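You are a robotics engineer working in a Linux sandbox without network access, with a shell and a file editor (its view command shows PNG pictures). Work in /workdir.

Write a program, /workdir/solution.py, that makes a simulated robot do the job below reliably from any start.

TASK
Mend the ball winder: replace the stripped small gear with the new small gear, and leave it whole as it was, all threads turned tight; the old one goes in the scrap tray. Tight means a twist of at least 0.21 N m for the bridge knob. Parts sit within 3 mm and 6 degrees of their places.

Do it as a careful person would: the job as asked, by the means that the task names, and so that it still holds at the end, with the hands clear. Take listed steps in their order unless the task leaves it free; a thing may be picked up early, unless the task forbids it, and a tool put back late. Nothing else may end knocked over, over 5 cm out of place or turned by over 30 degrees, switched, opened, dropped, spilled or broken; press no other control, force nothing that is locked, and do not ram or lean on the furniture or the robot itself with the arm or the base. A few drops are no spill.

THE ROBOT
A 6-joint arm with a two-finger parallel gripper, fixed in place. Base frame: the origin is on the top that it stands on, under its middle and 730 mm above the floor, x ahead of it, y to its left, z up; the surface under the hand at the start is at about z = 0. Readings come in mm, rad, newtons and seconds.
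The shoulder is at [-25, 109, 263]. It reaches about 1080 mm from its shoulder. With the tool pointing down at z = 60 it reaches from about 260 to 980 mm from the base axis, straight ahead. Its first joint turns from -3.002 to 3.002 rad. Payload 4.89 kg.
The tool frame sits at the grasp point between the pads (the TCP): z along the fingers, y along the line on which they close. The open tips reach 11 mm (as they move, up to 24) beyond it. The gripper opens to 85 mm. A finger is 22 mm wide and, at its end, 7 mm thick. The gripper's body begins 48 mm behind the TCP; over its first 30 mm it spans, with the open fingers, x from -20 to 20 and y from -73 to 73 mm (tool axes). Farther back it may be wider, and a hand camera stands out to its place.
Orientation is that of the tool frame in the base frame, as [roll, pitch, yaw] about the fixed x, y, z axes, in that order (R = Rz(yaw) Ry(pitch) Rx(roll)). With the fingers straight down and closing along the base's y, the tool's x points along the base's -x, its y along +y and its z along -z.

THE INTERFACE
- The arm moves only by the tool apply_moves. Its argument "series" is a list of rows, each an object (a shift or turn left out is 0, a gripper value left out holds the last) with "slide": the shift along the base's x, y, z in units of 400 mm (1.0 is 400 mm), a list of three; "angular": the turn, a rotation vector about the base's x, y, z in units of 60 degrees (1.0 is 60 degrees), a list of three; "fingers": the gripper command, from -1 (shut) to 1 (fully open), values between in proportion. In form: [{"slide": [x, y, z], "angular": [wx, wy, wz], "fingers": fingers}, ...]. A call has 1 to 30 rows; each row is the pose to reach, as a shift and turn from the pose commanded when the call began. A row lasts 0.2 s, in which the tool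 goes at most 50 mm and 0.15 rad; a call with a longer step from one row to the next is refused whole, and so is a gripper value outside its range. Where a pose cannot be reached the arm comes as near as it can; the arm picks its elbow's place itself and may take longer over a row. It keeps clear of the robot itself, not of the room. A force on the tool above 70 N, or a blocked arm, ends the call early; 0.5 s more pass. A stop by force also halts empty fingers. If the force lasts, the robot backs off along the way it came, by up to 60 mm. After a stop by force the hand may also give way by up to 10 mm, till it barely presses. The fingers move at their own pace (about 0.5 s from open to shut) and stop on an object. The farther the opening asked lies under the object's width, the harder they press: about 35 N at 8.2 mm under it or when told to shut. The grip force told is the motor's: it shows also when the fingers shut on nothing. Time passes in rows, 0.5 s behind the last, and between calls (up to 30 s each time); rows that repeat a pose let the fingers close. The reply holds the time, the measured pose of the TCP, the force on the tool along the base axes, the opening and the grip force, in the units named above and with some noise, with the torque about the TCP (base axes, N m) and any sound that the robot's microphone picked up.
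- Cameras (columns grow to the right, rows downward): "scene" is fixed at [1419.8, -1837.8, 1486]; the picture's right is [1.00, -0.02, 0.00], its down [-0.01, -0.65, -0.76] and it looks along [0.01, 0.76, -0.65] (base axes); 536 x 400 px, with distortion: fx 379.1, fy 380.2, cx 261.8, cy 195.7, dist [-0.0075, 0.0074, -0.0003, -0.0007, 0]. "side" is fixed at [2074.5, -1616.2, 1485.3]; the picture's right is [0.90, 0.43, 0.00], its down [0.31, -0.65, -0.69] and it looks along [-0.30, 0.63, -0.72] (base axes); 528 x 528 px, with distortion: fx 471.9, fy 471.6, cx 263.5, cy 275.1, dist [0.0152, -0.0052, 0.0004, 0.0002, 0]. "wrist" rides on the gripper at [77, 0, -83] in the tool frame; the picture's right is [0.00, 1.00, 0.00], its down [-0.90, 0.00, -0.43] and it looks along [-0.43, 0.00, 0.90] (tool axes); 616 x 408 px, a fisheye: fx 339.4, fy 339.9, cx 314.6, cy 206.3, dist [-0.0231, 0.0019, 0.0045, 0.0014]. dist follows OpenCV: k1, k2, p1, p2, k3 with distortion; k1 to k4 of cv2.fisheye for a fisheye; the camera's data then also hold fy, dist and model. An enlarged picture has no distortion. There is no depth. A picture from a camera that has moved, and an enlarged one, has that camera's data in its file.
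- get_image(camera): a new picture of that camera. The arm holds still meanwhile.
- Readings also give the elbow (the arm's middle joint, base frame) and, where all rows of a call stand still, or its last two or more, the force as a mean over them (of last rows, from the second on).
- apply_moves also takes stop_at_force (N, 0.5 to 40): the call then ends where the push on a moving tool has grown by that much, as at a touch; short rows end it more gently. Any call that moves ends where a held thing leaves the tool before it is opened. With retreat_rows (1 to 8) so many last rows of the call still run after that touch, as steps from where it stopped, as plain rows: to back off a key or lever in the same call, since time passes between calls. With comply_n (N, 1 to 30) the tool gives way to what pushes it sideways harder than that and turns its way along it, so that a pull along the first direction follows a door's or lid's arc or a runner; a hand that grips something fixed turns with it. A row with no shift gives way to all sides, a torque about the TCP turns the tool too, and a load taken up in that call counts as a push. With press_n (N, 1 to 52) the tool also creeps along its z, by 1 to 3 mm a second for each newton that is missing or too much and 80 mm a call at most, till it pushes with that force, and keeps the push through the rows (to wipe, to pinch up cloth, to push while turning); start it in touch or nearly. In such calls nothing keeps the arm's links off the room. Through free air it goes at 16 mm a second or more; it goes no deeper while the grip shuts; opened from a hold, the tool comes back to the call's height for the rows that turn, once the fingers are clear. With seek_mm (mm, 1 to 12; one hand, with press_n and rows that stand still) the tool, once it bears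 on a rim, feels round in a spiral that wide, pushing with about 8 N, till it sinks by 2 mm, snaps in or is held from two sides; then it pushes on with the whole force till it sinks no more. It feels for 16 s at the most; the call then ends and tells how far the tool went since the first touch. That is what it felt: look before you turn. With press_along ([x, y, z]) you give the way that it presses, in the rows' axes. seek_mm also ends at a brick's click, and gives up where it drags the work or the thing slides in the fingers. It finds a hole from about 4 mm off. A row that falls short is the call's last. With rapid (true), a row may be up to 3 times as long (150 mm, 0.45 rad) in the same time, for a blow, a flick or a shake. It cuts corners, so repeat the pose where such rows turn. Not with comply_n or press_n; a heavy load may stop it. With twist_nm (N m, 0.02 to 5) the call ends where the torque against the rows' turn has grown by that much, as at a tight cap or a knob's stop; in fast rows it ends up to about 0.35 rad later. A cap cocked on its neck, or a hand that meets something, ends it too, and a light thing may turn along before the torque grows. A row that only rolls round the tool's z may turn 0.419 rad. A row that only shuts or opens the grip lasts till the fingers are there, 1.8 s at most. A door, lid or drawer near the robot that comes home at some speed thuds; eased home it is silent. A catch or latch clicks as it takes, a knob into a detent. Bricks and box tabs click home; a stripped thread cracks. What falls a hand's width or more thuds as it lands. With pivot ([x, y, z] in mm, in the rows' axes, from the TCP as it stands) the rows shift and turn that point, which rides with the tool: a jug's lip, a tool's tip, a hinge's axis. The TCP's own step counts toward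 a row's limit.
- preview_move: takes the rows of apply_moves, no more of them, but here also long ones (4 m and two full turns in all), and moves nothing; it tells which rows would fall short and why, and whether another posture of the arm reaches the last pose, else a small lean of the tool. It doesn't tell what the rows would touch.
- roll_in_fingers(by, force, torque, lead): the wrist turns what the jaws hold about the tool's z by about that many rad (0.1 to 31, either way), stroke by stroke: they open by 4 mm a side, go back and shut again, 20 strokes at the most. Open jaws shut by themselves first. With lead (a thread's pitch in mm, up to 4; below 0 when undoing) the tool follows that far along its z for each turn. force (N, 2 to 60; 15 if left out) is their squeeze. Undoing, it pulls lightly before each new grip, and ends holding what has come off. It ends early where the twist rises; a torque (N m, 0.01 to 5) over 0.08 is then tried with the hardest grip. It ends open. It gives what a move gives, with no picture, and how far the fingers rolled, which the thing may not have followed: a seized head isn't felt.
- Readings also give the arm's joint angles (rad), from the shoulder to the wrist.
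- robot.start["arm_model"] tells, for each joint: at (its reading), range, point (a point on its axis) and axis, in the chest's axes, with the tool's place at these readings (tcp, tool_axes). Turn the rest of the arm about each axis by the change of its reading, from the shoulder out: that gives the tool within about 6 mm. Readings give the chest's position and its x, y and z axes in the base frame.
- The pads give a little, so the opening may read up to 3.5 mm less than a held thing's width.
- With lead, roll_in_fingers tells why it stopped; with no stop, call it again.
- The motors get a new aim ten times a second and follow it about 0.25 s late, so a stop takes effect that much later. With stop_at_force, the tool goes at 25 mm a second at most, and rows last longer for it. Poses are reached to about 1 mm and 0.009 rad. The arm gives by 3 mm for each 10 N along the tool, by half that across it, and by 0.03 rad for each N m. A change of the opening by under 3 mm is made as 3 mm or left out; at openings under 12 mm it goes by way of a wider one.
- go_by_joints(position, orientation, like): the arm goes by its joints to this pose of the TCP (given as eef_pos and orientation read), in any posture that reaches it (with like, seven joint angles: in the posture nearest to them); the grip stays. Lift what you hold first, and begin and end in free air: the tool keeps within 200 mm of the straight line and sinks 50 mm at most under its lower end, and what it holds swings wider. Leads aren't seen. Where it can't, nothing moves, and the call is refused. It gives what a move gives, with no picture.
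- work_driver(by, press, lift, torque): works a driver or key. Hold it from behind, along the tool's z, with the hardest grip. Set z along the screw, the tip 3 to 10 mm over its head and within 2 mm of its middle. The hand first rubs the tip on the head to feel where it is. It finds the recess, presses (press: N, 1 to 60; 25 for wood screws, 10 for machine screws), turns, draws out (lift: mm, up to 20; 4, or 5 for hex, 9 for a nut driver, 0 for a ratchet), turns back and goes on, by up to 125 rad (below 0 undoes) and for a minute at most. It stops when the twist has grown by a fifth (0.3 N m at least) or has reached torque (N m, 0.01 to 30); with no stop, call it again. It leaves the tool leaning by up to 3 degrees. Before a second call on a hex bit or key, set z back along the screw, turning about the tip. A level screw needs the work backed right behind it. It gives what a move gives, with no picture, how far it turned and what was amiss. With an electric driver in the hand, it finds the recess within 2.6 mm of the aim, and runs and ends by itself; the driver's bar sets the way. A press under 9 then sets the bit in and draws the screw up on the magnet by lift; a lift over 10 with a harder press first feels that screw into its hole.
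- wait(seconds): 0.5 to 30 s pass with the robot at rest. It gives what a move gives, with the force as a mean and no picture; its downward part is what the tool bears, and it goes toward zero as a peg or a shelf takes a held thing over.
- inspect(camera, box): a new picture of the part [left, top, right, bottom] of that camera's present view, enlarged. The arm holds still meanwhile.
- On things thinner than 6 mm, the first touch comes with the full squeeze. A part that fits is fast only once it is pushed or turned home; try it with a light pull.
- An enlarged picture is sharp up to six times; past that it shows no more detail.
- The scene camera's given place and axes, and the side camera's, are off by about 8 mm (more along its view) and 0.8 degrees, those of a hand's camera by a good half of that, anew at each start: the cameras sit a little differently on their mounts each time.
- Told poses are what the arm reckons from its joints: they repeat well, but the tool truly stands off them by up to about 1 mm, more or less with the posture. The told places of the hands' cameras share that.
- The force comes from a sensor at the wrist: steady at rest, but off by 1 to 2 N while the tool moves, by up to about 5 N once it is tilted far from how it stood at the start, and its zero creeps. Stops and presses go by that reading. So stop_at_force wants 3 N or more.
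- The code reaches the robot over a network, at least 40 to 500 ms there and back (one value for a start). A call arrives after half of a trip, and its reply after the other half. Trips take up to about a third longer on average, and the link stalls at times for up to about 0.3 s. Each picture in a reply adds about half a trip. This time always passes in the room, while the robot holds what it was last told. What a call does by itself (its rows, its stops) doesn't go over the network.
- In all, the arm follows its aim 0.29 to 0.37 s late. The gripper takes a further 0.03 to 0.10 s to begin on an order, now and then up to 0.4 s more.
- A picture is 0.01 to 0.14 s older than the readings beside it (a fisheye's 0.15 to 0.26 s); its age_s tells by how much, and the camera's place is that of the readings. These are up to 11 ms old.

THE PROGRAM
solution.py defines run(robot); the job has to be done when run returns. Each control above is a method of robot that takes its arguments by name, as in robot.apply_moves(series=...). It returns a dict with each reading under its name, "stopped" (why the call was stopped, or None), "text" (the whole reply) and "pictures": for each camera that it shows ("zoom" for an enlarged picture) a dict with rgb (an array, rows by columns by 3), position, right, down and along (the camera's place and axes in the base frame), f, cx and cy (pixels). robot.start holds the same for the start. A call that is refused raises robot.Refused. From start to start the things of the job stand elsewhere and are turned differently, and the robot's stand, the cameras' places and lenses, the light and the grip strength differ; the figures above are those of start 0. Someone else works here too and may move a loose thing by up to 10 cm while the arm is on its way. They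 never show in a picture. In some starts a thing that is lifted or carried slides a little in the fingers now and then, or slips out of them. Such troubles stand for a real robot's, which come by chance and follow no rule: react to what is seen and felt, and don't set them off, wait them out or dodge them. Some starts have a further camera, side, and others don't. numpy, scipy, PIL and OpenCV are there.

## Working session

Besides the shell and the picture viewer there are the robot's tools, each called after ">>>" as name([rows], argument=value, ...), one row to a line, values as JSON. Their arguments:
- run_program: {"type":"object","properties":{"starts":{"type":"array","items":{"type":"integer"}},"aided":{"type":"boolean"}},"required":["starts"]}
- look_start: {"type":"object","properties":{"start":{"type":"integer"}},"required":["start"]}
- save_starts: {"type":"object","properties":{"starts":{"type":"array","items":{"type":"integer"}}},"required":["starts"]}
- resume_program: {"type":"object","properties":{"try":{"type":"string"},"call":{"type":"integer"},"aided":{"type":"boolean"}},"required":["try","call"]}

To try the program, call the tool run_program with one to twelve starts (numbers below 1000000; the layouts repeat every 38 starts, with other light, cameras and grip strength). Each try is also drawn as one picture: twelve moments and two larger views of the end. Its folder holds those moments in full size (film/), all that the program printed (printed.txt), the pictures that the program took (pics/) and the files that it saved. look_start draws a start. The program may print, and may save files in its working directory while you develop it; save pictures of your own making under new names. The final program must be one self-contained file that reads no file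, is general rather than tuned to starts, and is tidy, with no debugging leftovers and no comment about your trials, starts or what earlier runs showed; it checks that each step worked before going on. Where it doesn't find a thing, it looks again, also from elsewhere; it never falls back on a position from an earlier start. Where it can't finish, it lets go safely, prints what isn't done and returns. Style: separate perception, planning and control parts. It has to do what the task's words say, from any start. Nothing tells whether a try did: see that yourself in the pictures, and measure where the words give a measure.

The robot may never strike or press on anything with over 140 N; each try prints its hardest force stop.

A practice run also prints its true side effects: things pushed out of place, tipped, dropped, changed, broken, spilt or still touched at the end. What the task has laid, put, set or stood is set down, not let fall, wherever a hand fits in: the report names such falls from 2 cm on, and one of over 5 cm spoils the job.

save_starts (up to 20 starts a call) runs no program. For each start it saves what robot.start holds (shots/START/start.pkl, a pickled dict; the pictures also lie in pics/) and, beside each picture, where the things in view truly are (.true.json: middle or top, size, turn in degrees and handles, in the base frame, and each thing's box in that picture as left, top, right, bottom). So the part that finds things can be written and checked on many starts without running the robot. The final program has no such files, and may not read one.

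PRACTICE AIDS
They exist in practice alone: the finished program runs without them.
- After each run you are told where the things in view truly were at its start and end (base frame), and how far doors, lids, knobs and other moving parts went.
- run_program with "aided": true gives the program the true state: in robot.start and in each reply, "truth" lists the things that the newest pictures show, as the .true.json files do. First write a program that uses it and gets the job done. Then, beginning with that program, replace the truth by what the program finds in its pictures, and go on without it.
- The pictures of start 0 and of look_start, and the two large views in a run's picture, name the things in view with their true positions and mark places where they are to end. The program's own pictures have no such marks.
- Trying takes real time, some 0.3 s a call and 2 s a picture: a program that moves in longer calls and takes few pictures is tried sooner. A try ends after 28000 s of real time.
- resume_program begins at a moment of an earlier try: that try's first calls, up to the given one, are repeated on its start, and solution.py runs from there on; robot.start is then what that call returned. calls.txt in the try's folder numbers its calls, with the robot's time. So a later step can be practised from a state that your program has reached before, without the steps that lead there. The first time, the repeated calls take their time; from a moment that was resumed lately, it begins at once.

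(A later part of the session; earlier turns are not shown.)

View /tmp/m.png

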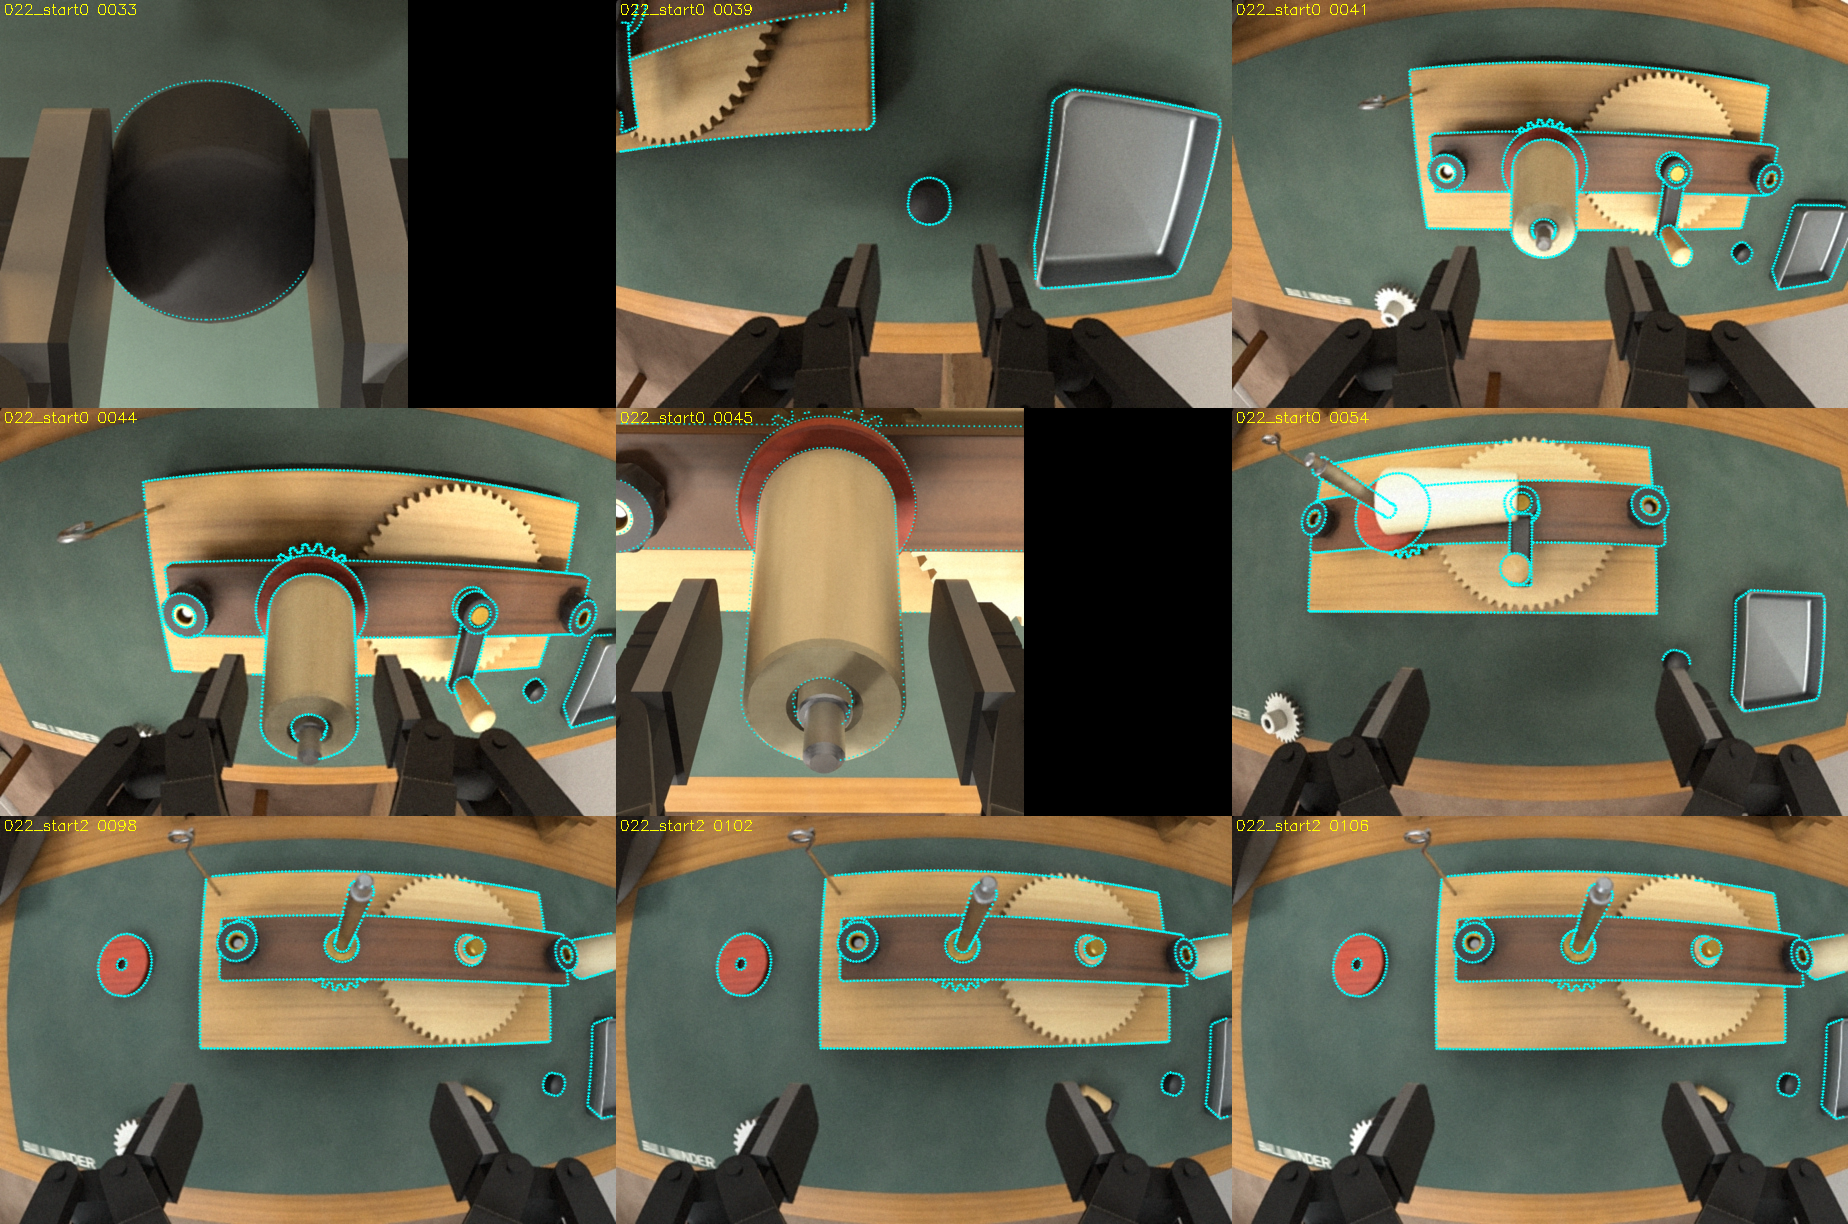

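```bash
cd /workdir && wc -l src/* && cat src/a_geometry.py src/b_shapes.py
```

```text
  188 src/a_geometry.py
  137 src/b_shapes.py
  184 src/c_perception.py
  174 src/d_scene.py
  209 src/e_planning.py
  114 src/f_control.py
  367 src/g_job.py
   66 src/z_debug.py
 1439 total
"""Mend the ball winder: swap its stripped small gear for the new one.

The file has five parts: geometry, the shapes of the things, perception, planning and control.
Lengths are in mm and forces in N. A pose is a 4 x 4 matrix in the robot's base frame.
"""
from dataclasses import dataclass
from functools import cached_property, lru_cache
from itertools import compress

import cv2
import numpy as np
from scipy.spatial import ConvexHull
from scipy.spatial.transform import Rotation

# ======================================================================================
# Geometry
# ======================================================================================

UP = np.array([0.0, 0.0, 1.0])
LEVEL = np.eye(4)
DOWN = np.diag([-1.0, 1.0, -1.0, 1.0])


def unit(vectors):
    return vectors / (np.linalg.norm(vectors, axis=-1, keepdims=True) + 1e-12)


def shift(x=0.0, y=0.0, z=0.0):
    pose = np.eye(4)
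    pose[:3, 3] = x, y, z
    return pose


def twist(rotvec):
    pose = np.eye(4)
    pose[:3, :3] = Rotation.from_rotvec(rotvec).as_matrix()
    return pose


def turn(axis, degrees):
    return twist(np.radians(degrees) * np.eye(3)["xyz".index(axis)])


def nudge(step):
    """The pose of a shift and a rotation vector, given as six numbers."""
    return shift(*step[:3]) @ twist(step[3:])


def inverse(pose):
    return np.linalg.inv(pose)


def apply(pose, points):
    return np.asarray(points, float) @ pose[:3, :3].T + pose[:3, 3]


def origin(pose):
    return pose[:3, 3].copy()


def raised(pose, height):
    return shift(z=height) @ pose


def facing(azimuth, tilt=0.0):
    """A turn of the tool: straight down, then tilted so that the wrist lies toward the azimuth."""
    return turn("z", azimuth) @ turn("y", tilt) @ DOWN


def heading(pose):
    """The direction of a pose's x axis seen from above, in degrees."""
    return np.degrees(np.arctan2(pose[1, 0], pose[0, 0]))


def lean(pose):
    """The angle between a pose's z axis and the vertical, in degrees."""
    return np.degrees(np.arccos(np.clip(pose[2, 2], -1, 1)))


def wrapped(degrees, period=360.0):
    return (degrees + period / 2) % period - period / 2


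def between(start, end):
    """The shift and the rotation vector, in base axes, that lead from one pose to another."""
    return origin(end) - origin(start), Rotation.from_matrix(end[:3, :3] @ start[:3, :3].T).as_rotvec()


def moved(pose, slide, rotvec=(0, 0, 0)):
    """A pose shifted, and turned about its own origin, in base axes."""
    return shift(*(origin(pose) + slide)) @ twist(rotvec) @ shift(*-origin(pose)) @ pose


def blend(start, end, share):
    slide, rotvec = between(start, end)
    return moved(start, share * slide, share * rotvec)


def distance(first, second):
    return np.linalg.norm(origin(first) - origin(second))


def angle(first, second):
    return np.degrees(np.linalg.norm(between(first, second)[1]))


def circle(radius, z, at=(0, 0), count=48):
    around = np.linspace(0, 2 * np.pi, count, endpoint=False)
    return np.c_[at[0] + radius * np.cos(around), at[1] + radius * np.sin(around), np.full(count, float(z))]


class Piece:
    """A convex solid. Its outline is used for fitting unless it is only a rough bound."""

    def __init__(self, points, rough=False):
        hull = ConvexHull(points)
        self.points = hull.points[hull.vertices]
        self.planes = np.unique(hull.equations.round(3), axis=0)
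        self.rough = rough

    def hides(self, points, eye, grown):
        """Which of the sight lines from the points to the eye pass through the solid."""
        start = points @ self.planes[:, :3].T + self.planes[:, 3] - grown
        slope = (eye - points) @ self.planes[:, :3].T + 1e-9
        crossing = -start / slope
        enters = np.where(slope < 0, crossing, 0).max(axis=1, initial=0)
        leaves = np.where(slope > 0, crossing, 1).min(axis=1, initial=1)
        return enters < leaves

    def skin(self, spacing=6.0):
        """Points all over the surface."""
        low, high = self.points.min(axis=0), self.points.max(axis=0)
        axes = [np.linspace(a, b, int((b - a) / spacing) + 2) for a, b in zip(low, high)]
        grid = np.stack(np.meshgrid(*axes), axis=-1).reshape(-1, 3)
        depth = (grid @ self.planes[:, :3].T + self.planes[:, 3]).max(axis=1)
        return np.vstack([self.points, grid[(depth < 0.5) & (depth > -spacing)]])


def lathe(profile, at=(0, 0), rough=False):
    """An upright solid of revolution from (radius, height) pairs."""
    return Piece(np.vstack([circle(radius, z, at, 16 if rough else 48) for radius, z in profile]), rough)


def block(xs, ys, zs, bevel=0.0, rough=False):
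    corners = np.array([(x, y, z) for x in xs for y in ys for z in zs], float)
    inward = bevel * np.sign(corners.mean(axis=0) - corners)
    return Piece(np.vstack([corners + inward * (1 - axis) for axis in np.eye(3)]), rough)


@dataclass(frozen=True, eq=False)
class Shape:
    """Convex pieces, and marks: closed lines on their surface that show as edges."""
    pieces: tuple
    marks: tuple = ()

    @cached_property
    def skin(self):
        return np.vstack([piece.skin() for piece in self.pieces])

    @cached_property
    def middle(self):
        return (self.skin.min(axis=0) + self.skin.max(axis=0)) / 2


# Maps of the bench are square arrays over this level grid.
CELL, GRID_REACH = 2.0, 1000.0
GRID = np.stack(np.meshgrid(*[np.arange(-GRID_REACH, GRID_REACH, CELL)] * 2), axis=-1)


def cells(points):
    """The column and row, not rounded, under each point."""
    return (points[..., :2] + GRID_REACH) / CELL


def under(chart, points):
    column, row = np.moveaxis(np.clip(np.rint(cells(points)), 0, len(chart) - 1).astype(int), -1, 0)
    return chart[row, column]


def paint(chart, places, value, margin=0.0):
    """Fill the convex hull of some (column, row) places, grown by a margin in mm."""
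    hull = cv2.convexHull(np.int32(np.rint(places * 16)))
    cv2.fillConvexPoly(chart, hull, float(value), shift=4)
    if margin:
        cv2.polylines(chart, [hull], True, float(value), round(2 * margin / CELL), shift=4)




# ======================================================================================
# The things. Each stands on its own z = 0, round ones about their z axis.
# The winder's x runs from the tall shaft to the wooden gear, its y away from the front.
# ======================================================================================

MAT_TOP = 9.0
TRAY_FLOOR = 4.0
TEETH = 22
THREAD_PITCH = 1.25
SPINDLE_X, LEFT_STUD_X, RIGHT_STUD_X = 95.0, -68.0, 180.0
SHAFT_TIP, SPINDLE_TIP, STUD_TIP = 167.0, 72.0, 69.0
FRONT = -90.0
SWEEP = (25.0, 155.0)   # the azimuths, from the front, between which a hand on a knob clears the tall shaft


def fingertip(opening):
    """How far the fingertips stand beyond the TCP."""
    return np.sqrt(57.5 ** 2 - (opening / 2 - 5.7) ** 2) - 33


@lru_cache(maxsize=None)
def hand(opening):
    """The gripper, its camera and the wrist in the tool frame."""
    tip, gap = fingertip(opening), opening / 2
    knuckle = 62 + 0.13 * opening
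    pieces = [
        block((-20, 20), (-38, 38), (-103, -48), rough=True),
        lathe([(38, -103), (38, -150), (48, -190), (48, -290)], rough=True),
        block((-53, -31), (-15, 15), (-121, -84), rough=True),
        Piece([(x, y, z) for x, z in ((75, -116), (97, -105), (86, -84), (65, -94), (35, -125), (35, -100))
               for y in (-14, 14)], rough=True),
    ]
    for side in (-1, 1):
        finger = [(gap, tip), (gap + 7, tip), (gap + 14, tip - 18), (gap + 16, tip - 45), (gap, tip - 45)]
        links = [(gap + 2, tip - 42), (gap + 23, tip - 42), (knuckle, -66), (knuckle, -80), (10, -80), (10, -55)]
        pieces.append(Piece([(x, side * y, z) for y, z in finger for x in (-11.5, 11.5)], rough=True))
        pieces.append(Piece([(x, side * y, z) for y, z in links for x in (-18, 18)], rough=True))
    return Shape(tuple(pieces))


def cog(z):
    """The line round the small gear's teeth."""
    flanks = [(24.56, -5.56), (28.94, -2.22), (28.94, 2.22), (24.56, 5.56)]
    return np.array([apply(turn("z", offset + 360 * tooth / TEETH), (radius, 0, z))
                     for tooth in range(TEETH) for radius, offset in flanks])


def rounded_square(half, radius, z):
    corners = apply(turn("z", 7.5), circle(radius, z, count=24))
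    return corners + (half - radius) * np.sign(corners) * [1, 1, 0]


def from_above(height, x=0.0, azimuth=FRONT):
    return shift(x, 0, height) @ facing(azimuth)


def from_the_front(height, width):
    """A slanting grasp that keeps the hand beside the tall shaft; the fingertips' lower edge is at the height."""
    return shift(0, 1, height) @ facing(FRONT, 55) @ shift(11, 0, -fingertip(width))


@dataclass(frozen=True, eq=False)
class Thing:
    name: str
    shape: Shape
    colour: tuple   # bounds on redness, blueness and brightness; see View.colours
    period: float   # the turn in degrees after which it looks the same; 0 if it is round


@dataclass(frozen=True, eq=False)
class Part(Thing):
    home: np.ndarray    # its pose in the winder
    tips: tuple         # the heights in the winder of the tips of the posts that it goes on
    grasp: np.ndarray   # the tool's pose in the part's frame
    width: float        # between the pads
    joint: str = "slides"   # or "snaps", or "screws"

    @property
    def opening(self):
        return round(self.width + 14)


GREEN = ((-0.2, 0.06), (-0.07, 0.07), (-1.2, 0.5))
BLACK = ((0.09, 0.36), (-0.2, 0.25), (-2.5, 0.12))
WHITE = ((0.06, 0.26), (-0.04, 0.25), (0.15, 1.5))
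GREY = ((0.06, 0.22), (0.03, 0.25), (-1.2, 1.5))
CREAM = ((0.17, 0.40), (-0.32, -0.03), (-0.2, 1.2))
YELLOW = ((0.17, 0.50), (-1.5, -0.35), (-0.5, 1.2))
BROWN = ((0.27, 0.62), (-0.28, 0.06), (-0.9, 0.25))
RED = ((0.48, 1.6), (-0.3, 0.15), (-0.9, 0.5))
MIXED = ((0.08, 1.6), (-0.39, 0.25), (-2.5, 1.5))

WINDER = Thing("winder", Shape((
    block((-109.4, 199.5), (-71.7, 71.7), (8, 25)),
    lathe([(5, 25), (5, 156)]),
    lathe([(3.5, 156), (3.5, SHAFT_TIP)], rough=True),
    lathe([(68, 25), (68, 37)], (SPINDLE_X, 0), rough=True),
    lathe([(11, 37), (11, 60)], (SPINDLE_X, 0), rough=True),
    lathe([(6.4, 61), (6.4, SPINDLE_TIP - 1)], (SPINDLE_X, 0)),
    lathe([(8, 25), (8, 47), (4, STUD_TIP)], (LEFT_STUD_X, 0), rough=True),
    lathe([(8, 25), (8, 47), (4, STUD_TIP)], (RIGHT_STUD_X, 0), rough=True),
    lathe([(3, 25), (3, 105)], (-97.5, 58), rough=True),
    lathe([(12, 105), (12, 128)], (-97.5, 58), rough=True),
)), MIXED, 360)
TRAY = Thing("scrap tray", Shape((Piece(np.vstack([rounded_square(48, 6, 0), rounded_square(54, 6.5, 28)])),)),
             GREY, 90)

CAP = Part("end cap", Shape((lathe([(11, 0), (11, 12), (8, 14.8), (3, 16)]),)),
           BLACK, 0, shift(z=157), (SHAFT_TIP,), from_above(26), 22, "snaps")
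CONE = Part("winding cone", Shape((lathe([(21, 0), (22, 1), (15, 83), (14, 84)]),), (circle(5.5, 82.5),)),
            CREAM, 0, shift(z=71), (SHAFT_TIP,), from_above(75), 35)
PLATTER = Part("platter", Shape((lathe([(28, 0), (29, 1), (29, 9), (28, 10)]),), (circle(5.5, 9),)),
               RED, 0, shift(z=61), (SHAFT_TIP,), from_the_front(1.5, 58), 58)
CRANK = Part("crank", Shape((lathe([(10, 0), (11, 1), (11, 11.7), (10, 12.7)]),
                             block((-6.9, 6.9), (-53.7, -8), (3, 11)),
                             lathe([(6, 11), (8, 44), (5, 49)], (0, -47.7))), (circle(6.9, 11.3),)),
             BLACK, 360, shift(SPINDLE_X, 0, 61), (SPINDLE_TIP,), from_above(26), 22, "snaps")
KNOB_SHAPE = Shape((lathe([(13.5, 0), (13.5, 17)], rough=True),), (circle(13, 18), circle(6.67, 18)))
LEFT_KNOB, RIGHT_KNOB = (
    Part(name, KNOB_SHAPE, BLACK, 0, shift(x, 0, 57), (STUD_TIP,), from_above(30, 0, FRONT + SWEEP[0]), 26.5, "screws")
    for name, x in (("left bridge knob", LEFT_STUD_X), ("right bridge knob", RIGHT_STUD_X)))
BRIDGE = Part("gear bridge", Shape((block((-84.3, 196.3), (-22, 22), (0, 10), bevel=0.7),),
                                   (circle(11.6, 10), circle(11.6, 10, (SPINDLE_X, 0)),
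                                    circle(4.3, 10, (LEFT_STUD_X, 0)), circle(4.3, 10, (RIGHT_STUD_X, 0)))),
              BROWN, 360, shift(z=47), (SHAFT_TIP, SPINDLE_TIP), from_above(23, 75, FRONT - 90), 44)
GEAR_SHAPE = Shape((lathe([(26.5, 0), (26.5, 11.5)], rough=True), lathe([(11, 12), (11, 35), (10, 36)])),
                   (cog(12), circle(5.17, 35)))
OLD_GEAR, NEW_GEAR = (
    Part(name, GEAR_SHAPE, colour, 360 / TEETH, shift(z=25), (SHAFT_TIP,), from_the_front(14.5, 22), 22)
    for name, colour in (("stripped gear", YELLOW), ("new gear", WHITE)))

COVERING = (CAP, CONE, PLATTER, CRANK, RIGHT_KNOB, LEFT_KNOB, BRIDGE)
# The leaflet's stand behind the mat, as steps in the winder's frame.
BACKDROP = Shape(tuple(block((-190, 290), (near, 380), (0, top), rough=True)
                       for near, top in ((140, 110), (180, 170), (220, 225), (260, 280), (300, 340))))
```

```bash
cd /workdir && cat src/c_perception.py src/d_scene.py
```

```text
# ======================================================================================
# Perception
# ======================================================================================

def tool_pose(reading):
    return shift(*reading["eef_pos"]) @ twist(Rotation.from_euler("xyz", reading["orientation"]).as_rotvec())


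def camera_pose(picture):
    axes = np.c_[picture["right"], picture["down"], picture["along"]]
    return shift(*picture["position"]) @ twist(Rotation.from_matrix(axes).as_rotvec())


class View:
    """A picture of the wrist camera. `mount` corrects the camera's told pose."""

    def __init__(self, picture, tool, opening, mount):
        self.rgb = np.asarray(picture["rgb"], np.uint8)
        self.told = camera_pose(picture)
        self.focal = np.array([picture["f"], picture.get("fy", picture["f"])])
        self.centre = np.array([picture["cx"], picture["cy"]])
        self.fisheye = list(picture["dist"]) if picture.get("model") == "fisheye" else None
        self.tool, self.opening, self.mount = tool, opening, mount
        smooth = cv2.GaussianBlur(self.rgb.astype(np.float32), (0, 0), 0.9 if self.fisheye else 1.5)
        self.lab = cv2.cvtColor(smooth / 255, cv2.COLOR_RGB2Lab) * np.float32([1, 1.3, 1])

    @cached_property
    def colours(self):
        """Each pixel's redness, blueness and brightness, as logarithms and measured against the mat."""
        red, green, blue = cv2.split(np.log(cv2.GaussianBlur(np.float32(self.rgb), (0, 0), 1.3) + 4))
        colours = np.dstack([red - green, blue - green, green])
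        greenest = colours[..., 0] < np.percentile(colours[..., 0], 4) + 0.04
        return colours - np.median(colours[greenest], axis=0)

    @property
    def camera(self):
        return self.told @ self.mount

    def project(self, points, camera=None):
        local = apply(inverse(self.camera if camera is None else camera), points)
        if not self.fisheye:
            return self.centre + self.focal * local[:, :2] / np.maximum(local[:, 2:], 1e-3)
        radius = np.linalg.norm(local[:, :2], axis=1) + 1e-9
        off_axis = np.arctan2(radius, local[:, 2])
        bent = off_axis * np.polyval([*self.fisheye[::-1], 1], off_axis ** 2)
        return self.centre + self.focal * local[:, :2] * (bent / radius)[:, None]

    def contains(self, pixels, border=3):
        return ((pixels > border) & (pixels < np.array(self.rgb.shape[1::-1]) - 1 - border)).all(axis=1)

    def visible(self, points, others=()):
        """Which points are hidden neither by the hand nor by the other (shape, pose) pairs."""
        shown = self.contains(self.project(points))
        blockers = [(hand(round(self.opening)), self.tool, 1.0)] + [(*other, -0.4) for other in others]
        for shape, pose, grown in blockers:
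            local, eye = apply(inverse(pose), points), apply(inverse(pose), origin(self.camera))
            for piece in shape.pieces:
                if (piece.planes[:, :3] @ eye + piece.planes[:, 3]).max() > 15:
                    shown[shown] = ~piece.hides(local[shown], eye, grown)
        return shown


def sample(image, pixels):
    pixels = np.float32(pixels)
    return cv2.remap(image, pixels[..., 0], pixels[..., 1], cv2.INTER_LINEAR, borderMode=cv2.BORDER_REPLICATE)


def outline(piece, pose, eye):
    """The closed line on a piece that bounds it as seen from above, in the piece's frame."""
    points = apply(pose, piece.points) - eye
    flat = points[:, :2] / np.maximum(-points[:, 2:], 1.0)
    return piece.points[cv2.convexHull(np.float32(flat * 1000), returnPoints=False).ravel()]


def edge_points(view, shape, pose, others):
    """Visible points, evenly spaced in the picture, on a shape's edges, and the edges' directions."""
    eye = origin(view.camera)
    points, directions = [], []
    for line in [outline(piece, pose, eye) for piece in shape.pieces if not piece.rough] + list(shape.marks):
        legs = np.roll(line, -1, axis=0) - line
        rays = unit(apply(pose, line) - eye)
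        lengths = view.focal[0] * np.linalg.norm(np.roll(rays, -1, axis=0) - rays, axis=1)
        ends = np.cumsum(lengths)
        stations = np.arange(1.0, ends[-1], 3.0 if view.fisheye else 6.0)
        leg = np.searchsorted(ends, stations)
        points.append(line[leg] + legs[leg] * (1 - (ends[leg] - stations) / lengths[leg])[:, None])
        directions.append(unit(legs[leg]))
    points, directions = np.vstack(points), np.vstack(directions)
    placed = apply(pose, points)
    shown = view.visible(placed + 2.0 * unit(eye - placed), [(shape, pose), *others])
    return points[shown], directions[shown]


@dataclass
class Edges:
    """Points of a shape, each with the nearby edge of a picture that it should lie on."""
    view: View
    points: np.ndarray
    normals: np.ndarray
    targets: np.ndarray
    noise: np.ndarray
    strength: np.ndarray

    def misses(self, pose, camera):
        """The distances to the edges, in units of the noise to be expected."""
        pixels = self.view.project(apply(pose, self.points), camera)
        return ((pixels - self.targets) * self.normals).sum(axis=1) / self.noise


def match_edges(view, shape, pose, others, reach):
    """Search across a shape's projected edges, `reach` mm to either side, for the picture's edges."""
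    points, directions = edge_points(view, shape, pose, others)
    if len(points) < 8:
        return None
    pixels = view.project(apply(pose, points))
    along = unit(view.project(apply(pose, points + 0.1 * directions)) - pixels)
    normals = np.c_[along[:, 1], -along[:, 0]]
    scale = view.focal[0] / np.linalg.norm(apply(pose, points) - origin(view.camera), axis=1)
    span = np.maximum(reach * scale, 2.5)
    offsets = np.arange(-np.ceil(span.max()) - 2, np.ceil(span.max()) + 2.1, 0.5)
    across = pixels[:, None] + offsets[:, None] * normals[:, None]
    profile = sum(sample(view.lab, across + side * along[:, None]) for side in (-1.5, 0, 1.5)) / 3
    steep = np.linalg.norm(profile[:, 4:] - profile[:, :-4], axis=2) / 2
    offsets, rows = offsets[2:-2], np.arange(len(points))
    crest = (steep > np.roll(steep, 1, axis=1)) & (steep >= np.roll(steep, -1, axis=1))
    crest[:, [0, -1]] = False
    merit = crest * np.sqrt(steep) * np.exp(-(offsets / span[:, None]) ** 2)
    best = np.clip(merit.argmax(axis=1), 1, len(offsets) - 2)
    before, peak, after = (steep[rows, best + k] for k in (-1, 0, 1))
    found = offsets[best] + np.clip(0.25 * (after - before) / np.maximum(2 * peak - before - after, 1e-6), -0.5, 0.5)
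    strength = np.clip((peak - 0.6) / 1.5, 0, 1) * crest[rows, best]
    return Edges(view, points, normals, pixels + found[:, None] * normals, np.hypot(0.35, 0.15 * scale), strength)


@dataclass
class Fit:
    pose: np.ndarray
    support: float
    mount: np.ndarray


def fit_edges(views, shapes, pose, freedom, reaches, others=(), pivot=None, mount_freedom=(0,) * 6):
    """Move a group of shapes until its edges lie on those of the pictures.

    `shapes` holds (shape, pose in the group) pairs. `freedom` tells how far the group may be off,
    in mm and degrees along and about the axes of `pivot`; `mount_freedom` the same for the camera.
    `support` in the result is the share of visible edge points that the pictures confirm.
    """
    spread = np.r_[freedom, mount_freedom] * np.tile(np.repeat([1, np.pi / 180], 3), 2)
    free = np.flatnonzero(spread)
    pivot = pose if pivot is None else pivot
    relative, first_mount = inverse(pivot) @ pose, views[0].mount

    def unpack(values):
        step = np.zeros(12)
        step[free] = values * spread[free]
        return pivot @ nudge(step[:6]) @ relative, first_mount @ nudge(step[6:])

    def misses(values):
        group, mount = unpack(values)
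        return np.concatenate([edges.misses(group @ place, edges.view.told @ mount) for edges, place in matches])

    values, support = np.zeros(len(free)), 0.0
    for reach in reaches:
        group, mount = unpack(values)
        placed = [(shape, group @ place) for shape, place in shapes]
        matches = []
        for view in views:
            view.mount = mount
            for index, (shape, place) in enumerate(shapes):
                edges = match_edges(view, shape, group @ place, [*others, *placed[:index], *placed[index + 1:]], reach)
                matches += [(edges, place)] if edges else []
        if not matches:
            return Fit(pose, 0.0, first_mount)
        strength = np.concatenate([edges.strength for edges, _ in matches])
        slopes = np.stack([misses(values + step) - misses(values) for step in 1e-3 * np.eye(len(free))], axis=1) / 1e-3
        for width in np.geomspace(max(3 * reach, 1.5), max(0.6 * reach, 1.0), 6):
            errors = misses(values)
            weighted = slopes.T * (0.1 * strength / (1 + (errors / width) ** 2) ** 2)
            values = values - np.linalg.solve(weighted @ slopes + np.eye(len(free)), weighted @ errors + values)
        support = np.mean((np.abs(misses(values)) < 2.5) * strength)
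    return Fit(unpack(values)[0], support, unpack(values)[1])



class Plan:
    """A picture thrown onto the level of the mat, over the bench's grid."""

    def __init__(self, view):
        self.eye = origin(view.camera)
        points = np.dstack([GRID, np.full(GRID.shape[:2], MAT_TOP)])
        self.colours = sample(view.colours, view.project(points.reshape(-1, 3)).reshape(GRID.shape))
        coarse = points[2::4, 2::4]
        steep = np.linalg.norm(coarse[..., :2] - self.eye[:2], axis=-1) < 1.7 * self.eye[2]
        steep[steep] = view.visible(coarse[steep])
        self.seen = np.kron(steep, np.ones((4, 4), bool))

    def shows(self, colour):
        low, high = np.float32(colour).T
        matching = np.uint8(self.seen & ((self.colours > low) & (self.colours < high)).all(axis=-1))
        return cv2.morphologyEx(matching, cv2.MORPH_OPEN, np.ones((3, 3), np.uint8))

    def throw(self, points, height=MAT_TOP):
        """Where the sight lines through the points come to that height."""
        return self.eye + (points - self.eye) * (self.eye[2] - height) / np.maximum(self.eye[2] - points[..., 2:], 20)

    def cover(self, solids, pose, evidence, slack=15):
        """Slide some solids till their shadow covers the evidence best; gives the score and the new pose."""
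        shadows = [cells(self.throw(apply(pose @ place, piece.points)))
                   for shape, place in solids for piece in shape.pieces]
        corner = np.floor(np.vstack(shadows).min(axis=0)) - 4
        size = (np.vstack(shadows).max(axis=0) - corner + 5).astype(int)
        inside = np.zeros(size[::-1], np.float32)
        for shadow in shadows:
            paint(inside, shadow - corner, 1)
        kernel = 2 * inside - cv2.dilate(inside, np.ones((7, 7), np.uint8))
        window = cv2.getRectSubPix(evidence, (size + 2 * slack).tolist(), (corner + (size - 1) / 2).tolist())
        _, score, _, best = cv2.minMaxLoc(cv2.matchTemplate(window, kernel, cv2.TM_CCORR) / np.abs(kernel).sum())
        nearness = (self.eye[2] - apply(pose, solids[0][0].middle)[2]) / (self.eye[2] - MAT_TOP)
        return score, shift(*(np.array(best) - slack) * CELL * nearness) @ pose


class Scene:
    """What is known of the bench: where the things and the mat are."""

    def __init__(self):
        self.poses = {}
        self.fixtures = []
        self.mat = np.zeros(GRID.shape[:2], np.uint8)

    def home(self, part):
        return self.poses[WINDER] @ part.home

    def height_on_post(self, part):
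        """How far above its home a part is on its post; None if it is elsewhere."""
        if not isinstance(part, Part) or part not in self.poses:
            return None
        *aside, height = origin(inverse(self.home(part)) @ self.poses[part])
        return height if np.hypot(*aside) < 4 and abs(height) < part.tips[0] - part.home[2, 3] + 2 else None

    def is_home(self, part):
        height = self.height_on_post(part)
        return height is not None and abs(height) < 2.0

    def put(self, thing, pose):
        """Note a thing's pose. The winder takes along what is on its posts."""
        if thing is WINDER and WINDER in self.poses:
            for part in [part for part in self.poses if self.height_on_post(part) is not None]:
                self.poses[part] = pose @ inverse(self.poses[WINDER]) @ self.poses[part]
        self.poses[thing] = pose

    def members(self, thing):
        """The things that are seen as one with a thing, each with its pose in that thing's frame."""
        if thing is not WINDER:
            return {thing: LEVEL}
        parts = [part for part in self.poses if self.is_home(part)] if WINDER in self.poses else COVERING
        return {WINDER: LEVEL} | {part: part.home for part in parts}

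    def solids(self, without=()):
        return [(thing.shape, pose) for thing, pose in self.poses.items() if thing not in without] + self.fixtures

    def relief(self, margin=0.0, without=(), extra=()):
        """A map of the heights of the bench and all on it, each thing widened by the margin."""
        chart = np.float32(self.mat * MAT_TOP if self.mat.any() else self.mat + MAT_TOP)
        pieces = [apply(pose, piece.points) for shape, pose in [*self.solids(without), *extra]
                  for piece in shape.pieces]
        for points in sorted(pieces, key=lambda points: points[:, 2].max()):
            paint(chart, cells(points), points[:, 2].max(), margin)
        return chart

    def map_mat(self, views):
        green = np.max([Plan(view).shows(GREEN) for view in views], axis=0)
        _, labels, stats, _ = cv2.connectedComponentsWithStats(green)
        largest = labels == 1 + stats[1:, cv2.CC_STAT_AREA].argmax()
        paint(self.mat, cv2.findNonZero(np.uint8(largest))[:, 0], 1)


SURE = 0.5   # the support that a fit needs to count


def refit(views, solids, guess, freedom, others, pivot=None, starts=(LEVEL,)):
    """Fit near a guess, and also farther afield in case the thing has moved."""
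    freedom = np.array(freedom, float)
    near = fit_edges(views, solids, guess, np.minimum(freedom, 1.0), (1.5, 1.0), others, pivot)
    if near.support > 0.85:
        return near
    far = max((fit_edges(views, solids, guess @ start, freedom, (7, 3.5, 1.5, 1.0), others, pivot) for start in starts),
              key=lambda fit: fit.support)
    return far if far.support > near.support + 0.04 else near


def sight(views, scene, thing, guess):
    """Fit a thing that lies about where it is guessed to."""
    members = scene.members(thing)
    rocking = 3.0 if thing is CRANK else 0.0
    freedom = (8, 8, 0.5, rocking, 0, min(thing.period, 6))
    starts = [turn("z", third * thing.period / 3) for third in (0, 1, -1)] if 0 < thing.period < 30 else [LEVEL]
    solids = [(member.shape, place) for member, place in members.items()]
    return refit(views, solids, guess, freedom, scene.solids(without=members), starts=starts)


def sight_on_post(views, scene, part, height=0.0):
    """Fit a part that is taken to be on its post, at about that height above its home."""
    freedom = (0.7, 0.7, 5, 0, 0, min(part.period, 6))
    return refit(views, [(part.shape, LEVEL)], raised(scene.home(part), height), freedom, scene.solids([part]))


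def sight_in_hand(views, scene, part, held):
    """Fit a part between the fingers, where it may have slid and turned; poses are in the tool frame."""
    tool = views[0].tool
    freedom = (5, 0.7, 5, 0.5, 8, min(part.period, 4))
    fit = refit(views, [(part.shape, LEVEL)], tool @ held, freedom, (), pivot=tool @ shift(z=15))
    return Fit(inverse(tool) @ fit.pose, fit.support, fit.mount)


def candidates(plan, scene, thing):
    """Poses at which a thing would cover a patch of its colour, the likeliest first."""
    members = scene.members(thing)
    solids = [(member.shape, place) for member, place in members.items()]
    matching = plan.shows(thing.colour)
    evidence = np.float32(plan.seen * (2.0 * matching - 1))
    ground = scene.relief(without=members)
    area = np.prod(np.sort(np.ptp(thing.shape.skin, axis=0))[1:]) / CELL ** 2
    ahead = heading(scene.poses[WINDER]) if WINDER in scene.poses else 0.0
    yaws = ahead + (np.arange(-thing.period / 2, thing.period / 2, 7.5) if thing.period > 30 else np.zeros(1))
    _, _, stats, centres = cv2.connectedComponentsWithStats(matching)
    found = []
    for blob, centre in zip(stats[1:], centres[1:]):
        if not 0.08 * area < blob[cv2.CC_STAT_AREA] < 6 * area:
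            continue
        seen_at = np.r_[centre * CELL - GRID_REACH, MAT_TOP]
        floor = under(ground, seen_at)
        middle = plan.throw(seen_at, floor + thing.shape.middle[2])
        found += [plan.cover(solids, shift(*middle) @ turn("z", yaw) @ shift(*-thing.shape.middle), evidence)
                  for yaw in yaws]
    distinct = []
    for score, pose in sorted(found, key=lambda entry: -entry[0]):
        if score > 0.25 and all(distance(pose, other) > 15 or angle(pose, other) > 20 for other in distinct):
            distinct.append(pose)
    return distinct[:6]


def search(view, scene, thing):
    """Look for a thing anywhere in a picture."""
    rivals = [pose for other, pose in scene.poses.items() if other is not thing and other.colour == thing.colour]
    fits = [sight([view], scene, thing, pose) for pose in candidates(Plan(view), scene, thing)]
    fits = [fit for fit in fits if all(distance(fit.pose, rival) > 15 for rival in rivals)]
    return max(fits, key=lambda fit: fit.support, default=Fit(LEVEL, 0.0, view.mount))


def calibrate(views, guess, mount):
    """Fit the whole winder and the camera's mount together, best to pictures from several sides."""
    for view in views:
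        view.mount = mount
    solids = [(WINDER.shape, LEVEL)] + [(part.shape, part.home) for part in COVERING]
    return fit_edges(views, solids, guess, (10, 10, 0.5, 0, 0, 3), (12, 8, 5, 3, 1.5, 1.5),
                     mount_freedom=(5, 5, 5, 0.7, 0.7, 0.7))
```

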